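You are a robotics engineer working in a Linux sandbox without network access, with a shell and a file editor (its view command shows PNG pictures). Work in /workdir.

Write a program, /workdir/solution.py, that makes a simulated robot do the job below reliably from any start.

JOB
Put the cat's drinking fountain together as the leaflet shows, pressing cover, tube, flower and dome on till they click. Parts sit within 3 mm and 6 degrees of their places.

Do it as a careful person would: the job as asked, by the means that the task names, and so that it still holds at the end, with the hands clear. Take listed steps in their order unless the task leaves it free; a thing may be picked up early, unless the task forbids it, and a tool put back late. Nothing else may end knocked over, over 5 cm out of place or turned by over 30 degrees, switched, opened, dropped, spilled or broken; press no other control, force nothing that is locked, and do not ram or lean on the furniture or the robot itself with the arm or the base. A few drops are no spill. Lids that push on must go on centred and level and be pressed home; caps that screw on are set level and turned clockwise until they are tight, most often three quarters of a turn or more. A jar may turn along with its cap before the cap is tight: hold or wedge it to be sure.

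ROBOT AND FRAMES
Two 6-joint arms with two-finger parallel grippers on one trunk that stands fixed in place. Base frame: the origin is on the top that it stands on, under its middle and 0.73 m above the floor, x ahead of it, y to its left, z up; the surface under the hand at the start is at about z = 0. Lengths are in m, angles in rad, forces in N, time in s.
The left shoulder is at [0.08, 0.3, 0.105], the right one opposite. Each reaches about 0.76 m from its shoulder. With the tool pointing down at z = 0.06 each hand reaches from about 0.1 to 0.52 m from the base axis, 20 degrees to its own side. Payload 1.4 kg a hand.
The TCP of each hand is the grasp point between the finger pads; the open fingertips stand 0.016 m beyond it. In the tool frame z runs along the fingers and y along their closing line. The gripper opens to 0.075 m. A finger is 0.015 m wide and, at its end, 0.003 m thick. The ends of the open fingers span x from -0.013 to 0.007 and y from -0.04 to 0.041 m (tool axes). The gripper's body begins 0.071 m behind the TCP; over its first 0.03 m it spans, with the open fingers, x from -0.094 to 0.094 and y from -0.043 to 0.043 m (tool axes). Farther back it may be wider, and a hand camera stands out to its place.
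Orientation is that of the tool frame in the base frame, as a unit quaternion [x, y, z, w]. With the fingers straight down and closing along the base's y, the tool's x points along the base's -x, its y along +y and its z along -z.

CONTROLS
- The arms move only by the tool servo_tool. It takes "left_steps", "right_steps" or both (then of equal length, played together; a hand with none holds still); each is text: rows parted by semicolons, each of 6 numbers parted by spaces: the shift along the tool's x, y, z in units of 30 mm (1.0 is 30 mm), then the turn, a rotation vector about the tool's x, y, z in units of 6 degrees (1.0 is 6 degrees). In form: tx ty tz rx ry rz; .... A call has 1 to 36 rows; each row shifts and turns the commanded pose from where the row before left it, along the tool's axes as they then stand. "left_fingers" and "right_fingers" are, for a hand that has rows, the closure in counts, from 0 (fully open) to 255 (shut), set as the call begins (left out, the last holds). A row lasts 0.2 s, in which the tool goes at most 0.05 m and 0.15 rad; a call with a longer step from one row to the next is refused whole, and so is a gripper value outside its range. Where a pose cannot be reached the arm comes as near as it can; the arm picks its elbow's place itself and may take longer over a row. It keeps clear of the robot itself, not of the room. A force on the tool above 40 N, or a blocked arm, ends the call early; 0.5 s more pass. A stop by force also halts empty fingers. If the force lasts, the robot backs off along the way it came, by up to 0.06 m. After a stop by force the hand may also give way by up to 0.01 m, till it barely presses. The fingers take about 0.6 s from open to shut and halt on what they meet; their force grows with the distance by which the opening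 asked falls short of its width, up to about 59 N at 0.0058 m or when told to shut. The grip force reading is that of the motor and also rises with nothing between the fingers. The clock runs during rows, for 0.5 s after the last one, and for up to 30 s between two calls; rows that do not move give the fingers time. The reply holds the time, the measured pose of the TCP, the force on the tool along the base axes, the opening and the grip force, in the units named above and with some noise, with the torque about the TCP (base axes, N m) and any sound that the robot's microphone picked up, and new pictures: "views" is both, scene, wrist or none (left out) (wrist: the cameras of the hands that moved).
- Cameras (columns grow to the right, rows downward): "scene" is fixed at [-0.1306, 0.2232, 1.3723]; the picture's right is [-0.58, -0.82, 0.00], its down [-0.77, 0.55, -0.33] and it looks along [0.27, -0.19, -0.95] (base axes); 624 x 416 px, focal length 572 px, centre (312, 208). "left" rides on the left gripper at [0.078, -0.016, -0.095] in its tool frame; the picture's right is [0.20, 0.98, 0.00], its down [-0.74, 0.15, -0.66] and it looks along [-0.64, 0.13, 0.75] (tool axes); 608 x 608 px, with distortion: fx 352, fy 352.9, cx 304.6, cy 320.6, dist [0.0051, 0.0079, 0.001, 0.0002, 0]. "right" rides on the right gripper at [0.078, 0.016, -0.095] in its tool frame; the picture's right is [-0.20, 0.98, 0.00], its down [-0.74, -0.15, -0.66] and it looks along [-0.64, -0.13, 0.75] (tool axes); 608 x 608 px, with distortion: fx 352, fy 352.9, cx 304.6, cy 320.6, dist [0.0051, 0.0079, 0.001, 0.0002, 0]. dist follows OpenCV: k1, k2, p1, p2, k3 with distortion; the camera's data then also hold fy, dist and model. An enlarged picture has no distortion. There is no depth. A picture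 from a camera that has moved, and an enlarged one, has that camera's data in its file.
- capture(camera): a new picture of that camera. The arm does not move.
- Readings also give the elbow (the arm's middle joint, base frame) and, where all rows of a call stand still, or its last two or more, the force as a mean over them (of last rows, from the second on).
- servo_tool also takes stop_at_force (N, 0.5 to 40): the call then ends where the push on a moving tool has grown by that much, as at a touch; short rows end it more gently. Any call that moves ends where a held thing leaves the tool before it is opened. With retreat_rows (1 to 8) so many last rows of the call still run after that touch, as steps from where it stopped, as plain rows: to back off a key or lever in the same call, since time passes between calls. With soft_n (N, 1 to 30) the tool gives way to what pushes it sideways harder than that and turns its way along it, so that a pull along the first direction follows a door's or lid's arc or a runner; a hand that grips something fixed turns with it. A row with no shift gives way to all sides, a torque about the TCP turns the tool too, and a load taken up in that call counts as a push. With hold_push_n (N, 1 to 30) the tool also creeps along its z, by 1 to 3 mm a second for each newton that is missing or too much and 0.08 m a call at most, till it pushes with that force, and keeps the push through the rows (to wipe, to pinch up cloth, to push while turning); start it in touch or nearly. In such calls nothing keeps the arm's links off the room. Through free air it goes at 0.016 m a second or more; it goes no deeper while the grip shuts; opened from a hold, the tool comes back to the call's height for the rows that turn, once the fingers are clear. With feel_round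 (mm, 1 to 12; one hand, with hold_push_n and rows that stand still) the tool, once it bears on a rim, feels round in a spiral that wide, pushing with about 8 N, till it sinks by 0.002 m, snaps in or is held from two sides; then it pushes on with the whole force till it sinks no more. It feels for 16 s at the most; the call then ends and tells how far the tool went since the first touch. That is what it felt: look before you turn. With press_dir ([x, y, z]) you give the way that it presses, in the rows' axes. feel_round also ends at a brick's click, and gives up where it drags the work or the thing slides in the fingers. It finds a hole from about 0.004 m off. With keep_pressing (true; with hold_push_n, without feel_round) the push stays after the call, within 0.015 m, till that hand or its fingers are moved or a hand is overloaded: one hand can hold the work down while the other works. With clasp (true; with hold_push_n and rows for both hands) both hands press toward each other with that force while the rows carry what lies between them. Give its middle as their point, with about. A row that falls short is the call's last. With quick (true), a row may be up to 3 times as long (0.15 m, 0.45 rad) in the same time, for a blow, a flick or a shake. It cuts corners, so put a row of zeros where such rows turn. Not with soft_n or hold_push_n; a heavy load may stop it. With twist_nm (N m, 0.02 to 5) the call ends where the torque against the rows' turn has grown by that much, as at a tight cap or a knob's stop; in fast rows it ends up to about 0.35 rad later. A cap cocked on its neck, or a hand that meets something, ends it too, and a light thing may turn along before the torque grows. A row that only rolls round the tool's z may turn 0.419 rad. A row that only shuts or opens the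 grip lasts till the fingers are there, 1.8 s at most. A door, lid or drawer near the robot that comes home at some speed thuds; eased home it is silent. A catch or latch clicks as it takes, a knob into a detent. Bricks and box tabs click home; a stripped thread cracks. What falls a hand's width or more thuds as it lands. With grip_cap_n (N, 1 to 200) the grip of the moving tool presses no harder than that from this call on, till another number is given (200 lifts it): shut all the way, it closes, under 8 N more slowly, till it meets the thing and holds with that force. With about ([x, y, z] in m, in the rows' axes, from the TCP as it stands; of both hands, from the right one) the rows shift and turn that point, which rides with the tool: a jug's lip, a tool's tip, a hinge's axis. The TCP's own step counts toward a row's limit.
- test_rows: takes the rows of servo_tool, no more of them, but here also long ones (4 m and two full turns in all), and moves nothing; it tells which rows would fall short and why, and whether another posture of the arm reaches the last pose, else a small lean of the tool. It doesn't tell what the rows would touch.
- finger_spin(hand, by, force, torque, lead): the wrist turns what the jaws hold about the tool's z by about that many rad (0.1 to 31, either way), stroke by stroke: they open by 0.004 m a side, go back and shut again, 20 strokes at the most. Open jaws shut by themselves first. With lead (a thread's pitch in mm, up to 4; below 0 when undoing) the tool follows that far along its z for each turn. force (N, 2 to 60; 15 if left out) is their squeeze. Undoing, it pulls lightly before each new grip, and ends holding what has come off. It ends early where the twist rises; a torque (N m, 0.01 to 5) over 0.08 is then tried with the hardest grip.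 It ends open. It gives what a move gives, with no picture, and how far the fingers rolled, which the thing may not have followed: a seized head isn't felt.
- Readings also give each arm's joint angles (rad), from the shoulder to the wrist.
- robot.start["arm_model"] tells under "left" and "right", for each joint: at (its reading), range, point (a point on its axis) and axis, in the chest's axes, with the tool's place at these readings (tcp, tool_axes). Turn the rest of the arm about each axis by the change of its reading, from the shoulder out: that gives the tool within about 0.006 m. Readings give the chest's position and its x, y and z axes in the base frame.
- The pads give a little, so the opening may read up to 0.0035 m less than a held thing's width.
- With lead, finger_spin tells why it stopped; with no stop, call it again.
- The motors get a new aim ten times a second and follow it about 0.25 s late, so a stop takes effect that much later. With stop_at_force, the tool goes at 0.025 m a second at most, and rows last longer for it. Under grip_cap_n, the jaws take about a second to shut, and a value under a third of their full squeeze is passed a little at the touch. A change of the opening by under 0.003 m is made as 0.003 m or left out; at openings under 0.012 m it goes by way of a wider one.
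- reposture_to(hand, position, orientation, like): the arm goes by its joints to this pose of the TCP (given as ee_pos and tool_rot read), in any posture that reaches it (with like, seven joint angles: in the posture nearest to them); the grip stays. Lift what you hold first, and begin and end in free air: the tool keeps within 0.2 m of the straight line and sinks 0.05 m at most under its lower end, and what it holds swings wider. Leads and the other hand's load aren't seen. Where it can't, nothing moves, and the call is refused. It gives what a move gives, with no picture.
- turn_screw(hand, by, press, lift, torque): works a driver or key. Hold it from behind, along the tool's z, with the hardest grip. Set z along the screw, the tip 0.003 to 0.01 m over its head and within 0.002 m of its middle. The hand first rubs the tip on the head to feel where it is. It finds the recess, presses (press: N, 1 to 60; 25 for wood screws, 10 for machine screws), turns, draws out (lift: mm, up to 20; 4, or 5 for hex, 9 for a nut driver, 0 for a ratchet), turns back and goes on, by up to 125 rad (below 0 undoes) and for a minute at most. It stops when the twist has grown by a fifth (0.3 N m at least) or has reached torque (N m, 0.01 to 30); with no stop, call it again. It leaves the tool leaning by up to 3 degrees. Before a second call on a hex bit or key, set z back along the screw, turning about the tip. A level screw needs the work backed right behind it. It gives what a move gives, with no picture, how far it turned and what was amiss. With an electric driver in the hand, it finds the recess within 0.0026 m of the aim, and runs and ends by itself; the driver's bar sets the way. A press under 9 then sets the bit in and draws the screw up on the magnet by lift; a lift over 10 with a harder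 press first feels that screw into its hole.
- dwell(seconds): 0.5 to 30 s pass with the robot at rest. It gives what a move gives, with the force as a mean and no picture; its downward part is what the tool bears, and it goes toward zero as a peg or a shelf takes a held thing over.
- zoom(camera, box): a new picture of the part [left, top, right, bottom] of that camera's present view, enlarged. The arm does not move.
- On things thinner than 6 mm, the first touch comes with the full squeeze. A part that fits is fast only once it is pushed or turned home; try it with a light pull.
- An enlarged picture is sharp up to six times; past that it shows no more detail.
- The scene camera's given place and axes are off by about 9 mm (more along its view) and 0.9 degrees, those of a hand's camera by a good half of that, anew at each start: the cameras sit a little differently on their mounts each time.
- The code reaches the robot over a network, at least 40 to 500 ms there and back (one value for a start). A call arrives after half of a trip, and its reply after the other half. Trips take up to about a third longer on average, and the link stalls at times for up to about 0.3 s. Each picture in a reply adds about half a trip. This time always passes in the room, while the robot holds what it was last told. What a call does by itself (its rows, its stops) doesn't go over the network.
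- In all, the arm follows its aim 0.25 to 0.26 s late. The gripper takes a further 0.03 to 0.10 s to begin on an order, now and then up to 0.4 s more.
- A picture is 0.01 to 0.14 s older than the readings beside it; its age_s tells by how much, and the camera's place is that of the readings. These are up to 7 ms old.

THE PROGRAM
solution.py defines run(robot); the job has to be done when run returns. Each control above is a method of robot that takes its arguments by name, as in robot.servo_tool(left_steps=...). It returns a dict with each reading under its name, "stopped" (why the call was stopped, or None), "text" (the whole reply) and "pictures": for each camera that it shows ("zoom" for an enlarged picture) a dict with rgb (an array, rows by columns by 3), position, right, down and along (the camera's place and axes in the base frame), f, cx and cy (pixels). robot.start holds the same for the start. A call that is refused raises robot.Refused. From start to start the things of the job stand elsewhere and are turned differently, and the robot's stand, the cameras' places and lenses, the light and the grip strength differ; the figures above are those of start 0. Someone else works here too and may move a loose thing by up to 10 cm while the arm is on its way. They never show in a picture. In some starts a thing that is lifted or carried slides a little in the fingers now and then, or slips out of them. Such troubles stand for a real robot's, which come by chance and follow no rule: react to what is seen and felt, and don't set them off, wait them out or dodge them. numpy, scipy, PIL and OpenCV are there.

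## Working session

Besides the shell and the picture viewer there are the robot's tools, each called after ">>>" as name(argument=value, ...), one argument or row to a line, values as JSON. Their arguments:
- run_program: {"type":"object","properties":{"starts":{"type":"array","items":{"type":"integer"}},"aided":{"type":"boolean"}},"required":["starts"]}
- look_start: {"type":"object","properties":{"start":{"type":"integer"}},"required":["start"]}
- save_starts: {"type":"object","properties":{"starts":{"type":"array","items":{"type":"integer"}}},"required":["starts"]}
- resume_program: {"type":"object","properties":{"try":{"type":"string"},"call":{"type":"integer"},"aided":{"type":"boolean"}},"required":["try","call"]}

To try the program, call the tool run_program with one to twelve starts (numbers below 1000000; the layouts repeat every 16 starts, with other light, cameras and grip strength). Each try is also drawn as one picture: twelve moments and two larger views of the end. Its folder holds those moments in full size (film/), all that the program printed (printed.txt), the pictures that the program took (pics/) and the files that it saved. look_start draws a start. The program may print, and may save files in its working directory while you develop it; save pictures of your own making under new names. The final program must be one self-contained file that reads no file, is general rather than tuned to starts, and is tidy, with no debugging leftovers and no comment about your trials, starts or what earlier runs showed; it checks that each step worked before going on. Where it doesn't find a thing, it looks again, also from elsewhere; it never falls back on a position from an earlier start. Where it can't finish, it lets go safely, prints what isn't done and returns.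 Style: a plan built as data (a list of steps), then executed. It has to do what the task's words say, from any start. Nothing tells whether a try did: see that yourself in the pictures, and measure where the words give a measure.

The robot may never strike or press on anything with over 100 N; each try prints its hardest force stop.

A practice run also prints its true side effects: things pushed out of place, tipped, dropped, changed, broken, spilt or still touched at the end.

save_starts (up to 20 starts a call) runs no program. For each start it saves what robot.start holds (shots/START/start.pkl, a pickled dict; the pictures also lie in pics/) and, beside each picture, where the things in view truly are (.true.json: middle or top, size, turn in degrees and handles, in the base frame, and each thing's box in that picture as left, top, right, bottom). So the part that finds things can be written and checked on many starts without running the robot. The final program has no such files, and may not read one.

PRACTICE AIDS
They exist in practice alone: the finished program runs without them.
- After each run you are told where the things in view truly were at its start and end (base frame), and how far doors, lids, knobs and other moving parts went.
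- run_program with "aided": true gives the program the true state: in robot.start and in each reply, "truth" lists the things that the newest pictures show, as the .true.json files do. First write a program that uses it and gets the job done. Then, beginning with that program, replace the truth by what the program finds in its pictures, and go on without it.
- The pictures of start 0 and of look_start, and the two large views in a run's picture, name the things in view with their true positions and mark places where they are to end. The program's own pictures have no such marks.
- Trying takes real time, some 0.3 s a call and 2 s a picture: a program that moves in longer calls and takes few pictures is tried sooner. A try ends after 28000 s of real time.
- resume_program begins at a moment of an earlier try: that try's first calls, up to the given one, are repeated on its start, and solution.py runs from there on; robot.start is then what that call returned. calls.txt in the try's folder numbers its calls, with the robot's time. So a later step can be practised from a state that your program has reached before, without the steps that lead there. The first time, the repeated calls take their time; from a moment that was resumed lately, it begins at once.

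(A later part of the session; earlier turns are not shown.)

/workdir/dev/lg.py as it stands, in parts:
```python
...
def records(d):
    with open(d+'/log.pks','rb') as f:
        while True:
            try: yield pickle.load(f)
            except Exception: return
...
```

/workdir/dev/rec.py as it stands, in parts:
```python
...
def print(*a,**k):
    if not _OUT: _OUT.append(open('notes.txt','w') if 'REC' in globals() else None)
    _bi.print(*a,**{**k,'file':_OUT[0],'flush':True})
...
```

```bash
cd /workdir/dev; python - <<'E'
from lg import *
import collections
seen=collections.Counter()
for run in ('035_start98','035_start99','037_start101'):
    for n,name,kw,r in records('/workdir/runs/'+run):
        if name=='test_rows':
            k='every row' in r['text']; seen[k]+=1
            if seen[k]<(2 if k else 6): print(run,n,r['text'][:500]); print({x:r[x] for x in r if x!='text'})
print(seen)
E
cd ..; grep -n -E "entered|miss" runs/035_start101/notes.txt | awk -F'#' '{split($2,a," "); if (a[1]>381 && a[1]<532) print $2}' | cut -c1-110; echo;  grep -h -E "doubtful|no longer|slipped|left the tool" runs/035*/notes.txt | cut -c1-150; grep -B3 -A6 "^#111 " runs/035_start102/notes.txt | cut -c1-200
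```

```text
035_start98 5 every row is in reach
{'stopped': None, 'every row is in reach': '', 'truth': [{'name': 'cordless pump', 'centre': [0.034, 0.127, 0.015], 'size': [0.042, 0.042, 0.029], 'yaw': 12.0, 'tilt': 0, 'foot_top_z': [0.0, 0.029]}, {'name': 'impeller', 'centre': [0.255, 0.052, 0.021], 'size': [0.018, 0.018, 0.024], 'yaw': -116.0, 'tilt': 0, 'foot_top_z': [0.009, 0.034]}, {'name': 'foam ring', 'centre': [0.222, -0.15, 0.019], 'size': [0.058, 0.058, 0.019], 'yaw': -90.0, 'tilt': 0, 'foot_top_z': [0.009, 0.028]}, {'name': 'filter dish', 'centre': [0.456, 0.25, 0.022], 'size': [0.167, 0.167, 0.025], 'yaw': -49.0, 'tilt': 0, 'foot_top_z': [0.009, 0.034]}, {'name': 'carbon filter', 'centre': [0.205, 0.331, 0.019], 'size': [0.067, 0.141, 0.02], 'yaw': 77.0, 'tilt': 0, 'foot_top_z': [0.009, 0.029]}, {'name': 'carbon filter', 'centre': [0.202, -0.358, 0.019], 'size': [0.067, 0.141, 0.02], 'yaw': -30.0, 'tilt': 0, 'foot_top_z': [0.009, 0.029]}, {'name': 'drinking plate', 'centre': [0.4, -0.225, 0.021], 'size': [0.18, 0.18, 0.024], 'yaw': -90.0, 'tilt': 0, 'foot_top_z': [0.009, 0.033]}, {'name': 'impeller cover', 'centre': [0.222, -0.015, 0.021], 'size': [0.033, 0.033, 0.024], 'yaw': -90.0, 'tilt': 0, 'foot_top_z': [0.009, 0.033]}, {'name': 'riser tube', 'centre': [0.142, -0.179, 0.008], 'size': [0.016, 0.016, 0.058], 'yaw': -162.0, 'tilt': 90, 'foot_top_z': [0.0, 0.016]}, {'name': 'flower spout', 'centre': [0.124, 0.075, 0.013], 'size': [0.074, 0.068, 0.026], 'yaw': 28.0, 'tilt': 0, 'foot_top_z': [0.0, 0.026]}, {'name': 'flower dome', 'centre': [0.336, -0.383, 0.018], 'size': [0.032, 0.032, 0.018], 'yaw': 122.0, 'tilt': 0, 'foot_top_z': [0.009, 0.027]}, {'name': 'fountain leaflet', 'centre': [0.639, -0.169, 0.133], 'size': [0.42, 0.193, 0.265], 'yaw': -92.0, 'tilt':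 0, 'foot_top_z': [0.0, 0.265]}, {'name': 'fountain basin', 'centre': [0.375, -0.015, 0.047], 'size': [0.18, 0.18, 0.076], 'yaw': -90.0, 'tilt': 0, 'foot_top_z': [0.009, 0.085]}, {'name': 'drying board', 'centre': [0.33, -0.015, 0.012], 'size': [0.74, 0.33, 0.023], 'yaw': -90.0, 'tilt': 0, 'foot_top_z': [0.0, 0.023]}, {'name': 'linen napkin', 'centre': [0.568, -0.602, 0.131], 'corners': [[0.413, -0.744, 0.131], [0.718, -0.749, 0.131], [0.735, -0.441, 0.132], [0.431, -0.437, 0.134]], 'top_z': 0.134, 'own_corners': [[0.735, -0.441, 0.132], [0.431, -0.437, 0.134], [0.413, -0.744, 0.131], [0.718, -0.749, 0.131]], 'lies_open': 1.0}], 'pictures': {}}
035_start98 74 left hand would fall short: row 3, 4, 5, 6, 7, 8 (row 3: the arm would meet the robot's body; short by 0.007 m and 0.332 rad; another posture of the arm reaches the last pose)
{'stopped': None, 'left hand would fall short': "row 3, 4, 5, 6, 7, 8 (row 3: the arm would meet the robot's body; short by 0.007 m and 0.332 rad; another posture of the arm reaches the last pose)", 'truth': [{'name': 'cordless pump', 'centre': [0.034, 0.127, 0.015], 'size': [0.042, 0.042, 0.029], 'yaw': 12.0, 'tilt': 0, 'foot_top_z': [0.0, 0.029]}, {'name': 'impeller', 'centre': [0.255, 0.052, 0.021], 'size': [0.018, 0.018, 0.024], 'yaw': -116.0, 'tilt': 0, 'foot_top_z': [0.009, 0.034]}, {'name': 'foam ring', 'centre': [0.222, -0.15, 0.019], 'size': [0.058, 0.058, 0.019], 'yaw': -90.0, 'tilt': 0, 'foot_top_z': [0.009, 0.028]}, {'name': 'filter dish', 'centre': [0.456, 0.25, 0.022], 'size': [0.167, 0.167, 0.025], 'yaw': -49.0, 'tilt': 0, 'foot_top_z': [0.009, 0.034]}, {'name': 'carbon filter', 'centre': [0.205, 0.331, 0.019], 'size': [0.067, 0.141, 0.02], 'yaw': 77.0, 'tilt': 0, 'foot_top_z': [0.009, 0.029]}, {'name': 'carbon filter', 'centre':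 [0.202, -0.358, 0.019], 'size': [0.067, 0.141, 0.02], 'yaw': -30.0, 'tilt': 0, 'foot_top_z': [0.009, 0.029]}, {'name': 'drinking plate', 'centre': [0.4, -0.225, 0.021], 'size': [0.18, 0.18, 0.024], 'yaw': -90.0, 'tilt': 0, 'foot_top_z': [0.009, 0.033]}, {'name': 'impeller cover', 'centre': [0.222, -0.015, 0.021], 'size': [0.033, 0.033, 0.024], 'yaw': -90.0, 'tilt': 0, 'foot_top_z': [0.009, 0.033]}, {'name': 'riser tube', 'centre': [0.142, -0.179, 0.008], 'size': [0.016, 0.016, 0.058], 'yaw': -162.0, 'tilt': 90, 'foot_top_z': [0.0, 0.016]}, {'name': 'flower spout', 'centre': [0.124, 0.075, 0.013], 'size': [0.074, 0.068, 0.026], 'yaw': 28.0, 'tilt': 0, 'foot_top_z': [0.0, 0.026]}, {'name': 'flower dome', 'centre': [0.336, -0.383, 0.018], 'size': [0.032, 0.032, 0.018], 'yaw': 122.0, 'tilt': 0, 'foot_top_z': [0.009, 0.027]}, {'name': 'drying board', 'centre': [0.33, -0.015, 0.012], 'size': [0.74, 0.33, 0.023], 'yaw': -90.0, 'tilt': 0, 'foot_top_z': [0.0, 0.023]}, {'name': 'fountain basin', 'centre': [0.375, -0.015, 0.047], 'size': [0.18, 0.18, 0.076], 'yaw': -90.0, 'tilt': 0, 'foot_top_z': [0.009, 0.085]}, {'name': 'fountain leaflet', 'centre': [0.639, -0.169, 0.133], 'size': [0.42, 0.193, 0.265], 'yaw': -92.0, 'tilt': 0, 'foot_top_z': [0.0, 0.265]}, {'name': 'linen napkin', 'centre': [0.568, -0.602, 0.131], 'corners': [[0.413, -0.744, 0.131], [0.718, -0.749, 0.131], [0.735, -0.441, 0.132], [0.431, -0.437, 0.134]], 'top_z': 0.134, 'own_corners': [[0.735, -0.441, 0.132], [0.431, -0.437, 0.134], [0.413, -0.744, 0.131], [0.718, -0.749, 0.131]], 'lies_open': 1.0}], 'pictures': {}}
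035_start99 78 right hand would fall short: row 14, 15, 16 (row 14: the arm would meet the other arm; short by 0.046 m and 0.122 rad; no clear posture reaches the last pose from here; it does with the tool turned by [0.279, 0.436, 0.087] rad about the base axes)
{'stopped': None, 'right hand would fall short': 'row 14, 15, 16 (row 14: the arm would meet the other arm; short by 0.046 m and 0.122 rad; no clear posture reaches the last pose from here; it does with the tool turned by [0.279, 0.436, 0.087] rad about the base axes)', 'truth': [{'name': 'cordless pump', 'centre': [0.048, 0.106, 0.015], 'size': [0.042, 0.042, 0.029], 'yaw': 48.0, 'tilt': 0, 'foot_top_z': [0.0, 0.029]}, {'name': 'foam ring', 'centre': [0.24, -0.167, 0.019], 'size': [0.058, 0.058, 0.019], 'yaw': -74.0, 'tilt': 0, 'foot_top_z': [0.009, 0.028]}, {'name': 'filter dish', 'centre': [0.479, 0.226, 0.022], 'size': [0.167, 0.167, 0.025], 'yaw': 22.0, 'tilt': 0, 'foot_top_z': [0.009, 0.034]}, {'name': 'carbon filter', 'centre': [0.285, 0.296, 0.019], 'size': [0.067, 0.141, 0.02], 'yaw': 89.0, 'tilt': 0, 'foot_top_z': [0.009, 0.029]}, {'name': 'carbon filter', 'centre': [0.202, -0.323, 0.019], 'size': [0.067, 0.141, 0.02], 'yaw': 75.0, 'tilt': 0, 'foot_top_z': [0.009, 0.029]}, {'name': 'drinking plate', 'centre': [0.4, -0.225, 0.021], 'size': [0.18, 0.18, 0.024], 'yaw': -90.0, 'tilt': 0, 'foot_top_z': [0.009, 0.033]}, {'name': 'impeller cover', 'centre': [0.155, -0.119, 0.018], 'size': [0.033, 0.033, 0.024], 'yaw': 124.0, 'tilt': 24, 'foot_top_z': [-0.003, 0.038]}, {'name': 'riser tube', 'centre': [0.304, -0.349, 0.017], 'size': [0.016, 0.016, 0.058], 'yaw': 25.0, 'tilt': 90, 'foot_top_z': [0.009, 0.025]}, {'name': 'flower spout', 'centre': [0.231, 0.136, 0.022], 'size': [0.074, 0.068, 0.026], 'yaw': 72.0,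 'tilt': 0, 'foot_top_z': [0.009, 0.035]}, {'name': 'flower dome', 'centre': [0.169, -0.193, 0.018], 'size': [0.032, 0.032, 0.018], 'yaw': -71.0, 'tilt': 0, 'foot_top_z': [0.009, 0.027]}, {'name': 'fountain basin', 'centre': [0.375, -0.015, 0.047], 'size': [0.18, 0.18, 0.076], 'yaw': -90.0, 'tilt': 0, 'foot_top_z': [0.009, 0.085]}, {'name': 'drying board', 'centre': [0.33, -0.015, 0.012], 'size': [0.74, 0.33, 0.023], 'yaw': -90.0, 'tilt': 0, 'foot_top_z': [0.0, 0.023]}, {'name': 'fountain leaflet', 'centre': [0.638, -0.129, 0.133], 'size': [0.42, 0.193, 0.265], 'yaw': -99.0, 'tilt': 0, 'foot_top_z': [0.0, 0.265]}, {'name': 'linen napkin', 'centre': [0.568, -0.602, 0.131], 'corners': [[0.413, -0.744, 0.131], [0.718, -0.749, 0.131], [0.735, -0.441, 0.132], [0.431, -0.437, 0.134]], 'top_z': 0.134, 'own_corners': [[0.735, -0.441, 0.132], [0.431, -0.437, 0.134], [0.413, -0.744, 0.131], [0.718, -0.749, 0.131]], 'lies_open': 1.0}], 'pictures': {}}
035_start99 113 left hand would fall short: row 3, 4, 5, 6, 7, 8, 9 (row 3: the arm would meet the robot's body; short by 0.004 m and 0.209 rad; another posture of the arm reaches the last pose)
{'stopped': None, 'left hand would fall short': "row 3, 4, 5, 6, 7, 8, 9 (row 3: the arm would meet the robot's body; short by 0.004 m and 0.209 rad; another posture of the arm reaches the last pose)", 'truth': [{'name': 'cordless pump', 'centre': [0.048, 0.106, 0.015], 'size': [0.042, 0.042, 0.029], 'yaw': 48.0, 'tilt': 0, 'foot_top_z': [0.0, 0.029]}, {'name': 'impeller', 'centre': [0.125, 0.062, 0.012], 'size': [0.018, 0.018, 0.024], 'yaw': 122.0, 'tilt': 0, 'foot_top_z': [0.0, 0.025]}, {'name': 'foam ring', 'centre': [0.24, -0.167, 0.019], 'size': [0.058, 0.058, 0.019], 'yaw': -74.0, 'tilt': 0, 'foot_top_z': [0.009, 0.028]}, {'name': 'filter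 dish', 'centre': [0.479, 0.226, 0.022], 'size': [0.167, 0.167, 0.025], 'yaw': 22.0, 'tilt': 0, 'foot_top_z': [0.009, 0.034]}, {'name': 'carbon filter', 'centre': [0.285, 0.296, 0.019], 'size': [0.067, 0.141, 0.02], 'yaw': 89.0, 'tilt': 0, 'foot_top_z': [0.009, 0.029]}, {'name': 'carbon filter', 'centre': [0.202, -0.323, 0.019], 'size': [0.067, 0.141, 0.02], 'yaw': 75.0, 'tilt': 0, 'foot_top_z': [0.009, 0.029]}, {'name': 'drinking plate', 'centre': [0.4, -0.225, 0.021], 'size': [0.18, 0.18, 0.024], 'yaw': -90.0, 'tilt': 0, 'foot_top_z': [0.009, 0.033]}, {'name': 'impeller cover', 'centre': [0.155, -0.119, 0.018], 'size': [0.033, 0.033, 0.024], 'yaw': 124.0, 'tilt': 24, 'foot_top_z': [-0.003, 0.038]}, {'name': 'riser tube', 'centre': [0.304, -0.349, 0.017], 'size': [0.016, 0.016, 0.058], 'yaw': 25.0, 'tilt': 90, 'foot_top_z': [0.009, 0.025]}, {'name': 'flower spout', 'centre': [0.231, 0.136, 0.022], 'size': [0.074, 0.068, 0.026], 'yaw': 72.0, 'tilt': 0, 'foot_top_z': [0.009, 0.035]}, {'name': 'flower dome', 'centre': [0.169, -0.193, 0.018], 'size': [0.032, 0.032, 0.018], 'yaw': -71.0, 'tilt': 0, 'foot_top_z': [0.009, 0.027]}, {'name': 'fountain basin', 'centre': [0.375, -0.015, 0.047], 'size': [0.18, 0.18, 0.076], 'yaw': -90.0, 'tilt': 0, 'foot_top_z': [0.009, 0.085]}, {'name': 'drying board', 'centre': [0.33, -0.015, 0.012], 'size': [0.74, 0.33, 0.023], 'yaw': -90.0, 'tilt': 0, 'foot_top_z': [0.0, 0.023]}, {'name': 'fountain leaflet', 'centre': [0.638, -0.129, 0.133], 'size': [0.42, 0.193, 0.265], 'yaw': -99.0, 'tilt': 0, 'foot_top_z': [0.0, 0.265]}, {'name': 'linen napkin', 'centre': [0.568, -0.602, 0.131], 'corners': [[0.413, -0.744, 0.131], [0.718, -0.749, 0.131], [0.735, -0.441, 0.132], [0.431, -0.437, 0.134]], 'top_z': 0.134, 'own_corners': [[0.735, -0.441, 0.132],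 [0.431, -0.437, 0.134], [0.413, -0.744, 0.131], [0.718, -0.749, 0.131]], 'lies_open': 1.0}], 'pictures': {}}
035_start99 115 right hand would fall short: row 15, 16, 17, 18 (row 15: the arm would meet the other arm; short by 0.032 m and 0.14 rad; no clear posture reaches the last pose from here; it does with the tool turned by [0.157, 0.506, -0.017] rad about the base axes)
{'stopped': None, 'right hand would fall short': 'row 15, 16, 17, 18 (row 15: the arm would meet the other arm; short by 0.032 m and 0.14 rad; no clear posture reaches the last pose from here; it does with the tool turned by [0.157, 0.506, -0.017] rad about the base axes)', 'truth': [{'name': 'cordless pump', 'centre': [0.048, 0.106, 0.015], 'size': [0.042, 0.042, 0.029], 'yaw': 48.0, 'tilt': 0, 'foot_top_z': [0.0, 0.029]}, {'name': 'impeller', 'centre': [0.125, 0.062, 0.012], 'size': [0.018, 0.018, 0.024], 'yaw': 122.0, 'tilt': 0, 'foot_top_z': [0.0, 0.025]}, {'name': 'foam ring', 'centre': [0.24, -0.167, 0.019], 'size': [0.058, 0.058, 0.019], 'yaw': -74.0, 'tilt': 0, 'foot_top_z': [0.009, 0.028]}, {'name': 'filter dish', 'centre': [0.479, 0.226, 0.022], 'size': [0.167, 0.167, 0.025], 'yaw': 22.0, 'tilt': 0, 'foot_top_z': [0.009, 0.034]}, {'name': 'carbon filter', 'centre': [0.285, 0.296, 0.019], 'size': [0.067, 0.141, 0.02], 'yaw': 89.0, 'tilt': 0, 'foot_top_z': [0.009, 0.029]}, {'name': 'carbon filter', 'centre': [0.202, -0.323, 0.019], 'size': [0.067, 0.141, 0.02], 'yaw': 75.0, 'tilt': 0, 'foot_top_z': [0.009, 0.029]}, {'name': 'drinking plate', 'centre': [0.4, -0.225, 0.021], 'size': [0.18, 0.18, 0.024], 'yaw': -90.0, 'tilt': 0, 'foot_top_z': [0.009, 0.033]}, {'name': 'impeller cover', 'centre': [0.155, -0.119, 0.018], 'size': [0.033, 0.033, 0.024], 'yaw': 124.0, 'tilt': 24, 'foot_top_z': [-0.003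, 0.038]}, {'name': 'riser tube', 'centre': [0.304, -0.349, 0.017], 'size': [0.016, 0.016, 0.058], 'yaw': 25.0, 'tilt': 90, 'foot_top_z': [0.009, 0.025]}, {'name': 'flower spout', 'centre': [0.231, 0.136, 0.022], 'size': [0.074, 0.068, 0.026], 'yaw': 72.0, 'tilt': 0, 'foot_top_z': [0.009, 0.035]}, {'name': 'flower dome', 'centre': [0.169, -0.193, 0.018], 'size': [0.032, 0.032, 0.018], 'yaw': -71.0, 'tilt': 0, 'foot_top_z': [0.009, 0.027]}, {'name': 'fountain basin', 'centre': [0.375, -0.015, 0.047], 'size': [0.18, 0.18, 0.076], 'yaw': -90.0, 'tilt': 0, 'foot_top_z': [0.009, 0.085]}, {'name': 'drying board', 'centre': [0.33, -0.015, 0.012], 'size': [0.74, 0.33, 0.023], 'yaw': -90.0, 'tilt': 0, 'foot_top_z': [0.0, 0.023]}, {'name': 'fountain leaflet', 'centre': [0.638, -0.129, 0.133], 'size': [0.42, 0.193, 0.265], 'yaw': -99.0, 'tilt': 0, 'foot_top_z': [0.0, 0.265]}, {'name': 'linen napkin', 'centre': [0.568, -0.602, 0.131], 'corners': [[0.413, -0.744, 0.131], [0.718, -0.749, 0.131], [0.735, -0.441, 0.132], [0.431, -0.437, 0.134]], 'top_z': 0.134, 'own_corners': [[0.735, -0.441, 0.132], [0.431, -0.437, 0.134], [0.413, -0.744, 0.131], [0.718, -0.749, 0.131]], 'lies_open': 1.0}], 'pictures': {}}
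035_start99 139 right hand would fall short: row 2, 3, 4, 5, 6, 7, 8, 9, 10, 11, 12, 13, 14, 15 (row 2: the arm would meet the other arm; short by 0.01 m and 0.035 rad; another posture of the arm reaches the last pose)
{'stopped': None, 'right hand would fall short': 'row 2, 3, 4, 5, 6, 7, 8, 9, 10, 11, 12, 13, 14, 15 (row 2: the arm would meet the other arm; short by 0.01 m and 0.035 rad; another posture of the arm reaches the last pose)', 'truth': [{'name': 'cordless pump', 'centre': [0.048, 0.106, 0.015], 'size': [0.042, 0.042, 0.029], 'yaw': 48.0, 'tilt': 0, 'foot_top_z': [0.0, 0.029]}, {'name': 'impeller', 'centre': [0.125, 0.062, 0.012], 'size': [0.018, 0.018, 0.024], 'yaw': 122.0, 'tilt': 0, 'foot_top_z': [0.0, 0.025]}, {'name': 'foam ring', 'centre': [0.24, -0.167, 0.019], 'size': [0.058, 0.058, 0.019], 'yaw': -74.0, 'tilt': 0, 'foot_top_z': [0.009, 0.028]}, {'name': 'filter dish', 'centre': [0.479, 0.226, 0.022], 'size': [0.167, 0.167, 0.025], 'yaw': 22.0, 'tilt': 0, 'foot_top_z': [0.009, 0.034]}, {'name': 'carbon filter', 'centre': [0.285, 0.296, 0.019], 'size': [0.067, 0.141, 0.02], 'yaw': 89.0, 'tilt': 0, 'foot_top_z': [0.009, 0.029]}, {'name': 'carbon filter', 'centre': [0.202, -0.323, 0.019], 'size': [0.067, 0.141, 0.02], 'yaw': 75.0, 'tilt': 0, 'foot_top_z': [0.009, 0.029]}, {'name': 'drinking plate', 'centre': [0.4, -0.225, 0.021], 'size': [0.18, 0.18, 0.024], 'yaw': -90.0, 'tilt': 0, 'foot_top_z': [0.009, 0.033]}, {'name': 'impeller cover', 'centre': [0.155, -0.119, 0.018], 'size': [0.033, 0.033, 0.024], 'yaw': 124.0, 'tilt': 24, 'foot_top_z': [-0.003, 0.038]}, {'name': 'riser tube', 'centre': [0.304, -0.349, 0.017], 'size': [0.016, 0.016, 0.058], 'yaw': 25.0, 'tilt': 90, 'foot_top_z': [0.009, 0.025]}, {'name': 'flower spout', 'centre': [0.231, 0.136, 0.022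], 'size': [0.074, 0.068, 0.026], 'yaw': 72.0, 'tilt': 0, 'foot_top_z': [0.009, 0.035]}, {'name': 'flower dome', 'centre': [0.169, -0.193, 0.018], 'size': [0.032, 0.032, 0.018], 'yaw': -71.0, 'tilt': 0, 'foot_top_z': [0.009, 0.027]}, {'name': 'drying board', 'centre': [0.33, -0.015, 0.012], 'size': [0.74, 0.33, 0.023], 'yaw': -90.0, 'tilt': 0, 'foot_top_z': [0.0, 0.023]}, {'name': 'fountain basin', 'centre': [0.375, -0.015, 0.047], 'size': [0.18, 0.18, 0.076], 'yaw': -90.0, 'tilt': 0, 'foot_top_z': [0.009, 0.085]}], 'pictures': {}}
Counter({True: 86, False: 6})
419 t791 miss [ 0.5  0.2 -0.   0.3  0.   0. ]
420 t794 entered [ 0.6  0.7 19.9  0.3 -0.9 -0. ] [-4.3, -2.8, 4.2]
426 t800 miss [-0.2  0.9  1.7 -0.1 -0.4  0.1]
430 t806 miss [-0.3  0.8 -0.5 -0.  -0.1  0.2]
433 t809 miss [-0.1 -0.2 -0.2  0.2  0.  -0.2]
434 t812 entered [ 0.4  1.1 19.8  0.3 -0.9  0.1] [-5.5, -5.1, 3.4]
440 t818 miss [ 0.3 -0.3  0.9 -0.1 -0.4 -0.2]
441 t821 entered [ 0.5  1.5 20.3  0.9 -0.6  0.3] [-5.0, -3.0, 3.3]
447 t827 miss [ 0.1  0.4  1.   0.3 -0.2 -0.1]
448 t830 entered [-1.   0.6  5.1 -0.6  0.7  0.3] [-3.8, -3.7, -1.8]
524 t950 miss [-0.   0.2 -0.7  0.3  0.1  0.1]
525 t954 entered [-0.7  0.   3.6  0.4  0.7 -0.1] [-2.9, 1.8, -1.3]

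#238 t462   !! stopped in row 1 (right hand): the held thing left the tool; the commanded pose is now the measured one None
#257 t490   !! stopped in row 2 (right hand): the held thing left the tool; the commanded pose is now the measured one None
#279 t539   !! stopped in row 3 (left hand): the held thing left the tool; the commanded pose is now the measured one None
#111 t219   !! stopped in row 2 (left hand): the held thing left the tool; the commanded pose is now the measured one None
pump: the left arm's move ended early (stopped in row 2 (left hand): the held thing left the tool; the commanded pose is now the measured one)
#287 t590   !! stopped in row 3 (right hand): the held thing left the tool; the commanded pose is now the measured one None
foam ring: the foam ring has slipped out of the fingers
#294 t572 doubtful foam ring sup 0.07 n257 err[201.3 549.9  11.2] tilt 26.7/12 pic
#300 t591 doubtful foam ring sup 0.01 n279 err[-52.9 407.5  -3.6] tilt 13.3/12 pic
#306 t606 doubtful foam ring sup 0.15 n216 err[348.8  70.4  29.2] tilt 97.8/12 pic
pump: the pump is no longer where it was
#92 t199 doubtful pump sup 0.02 n378 err[28.8 61.2 -0.4] tilt 8.0/0 pic
#108 t213 compare l pic 12 0.62/297 0.45/44 [ 0.9  1.1 -1.5] [ 1.2  1.1 -1.1  0.  -0.  -0. ]
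#108 t213 measure [ 0.3 -0.3  0.5 -0.1 -0.   0. ] to home [ 0.2  0.3  2.3  0.1  0.3 -0.1]
#109 t216 set [-0.4 -0.1  0.1 -0.1  0.3 -0. ] [4.2, -3.4, 3.7]
#111 t219   !! stopped in row 2 (left hand): the held thing left the tool; the commanded pose is now the measured one None
pump: the left arm's move ended early (stopped in row 2 (left hand): the held thing left the tool; the commanded pose is now the measured one)
#117 t231 inspect pump sup 0.56 n288 err[0.  1.7 0.4] tilt 0.1/0 pic 13
#124 t260 take pump sup 0.56 n381 err[-0.1 -1.6  1.9] tilt 0.6/0 pic 14 [-0.2 -3.2  1.5  0.3  0.4  0. ]
#129 t268 reached [-0.1  0.4  1.7  0.2 -0.1  0.1]
#130 t271 gap 0.041
#132 t273 grip pump sup 0.59 n355 err[ 1.2 -0.5  1.7] tilt 0.8/1 pic 15 [-1.7 -0.4 -0.6  0.3 -0.3 -0. ]
```

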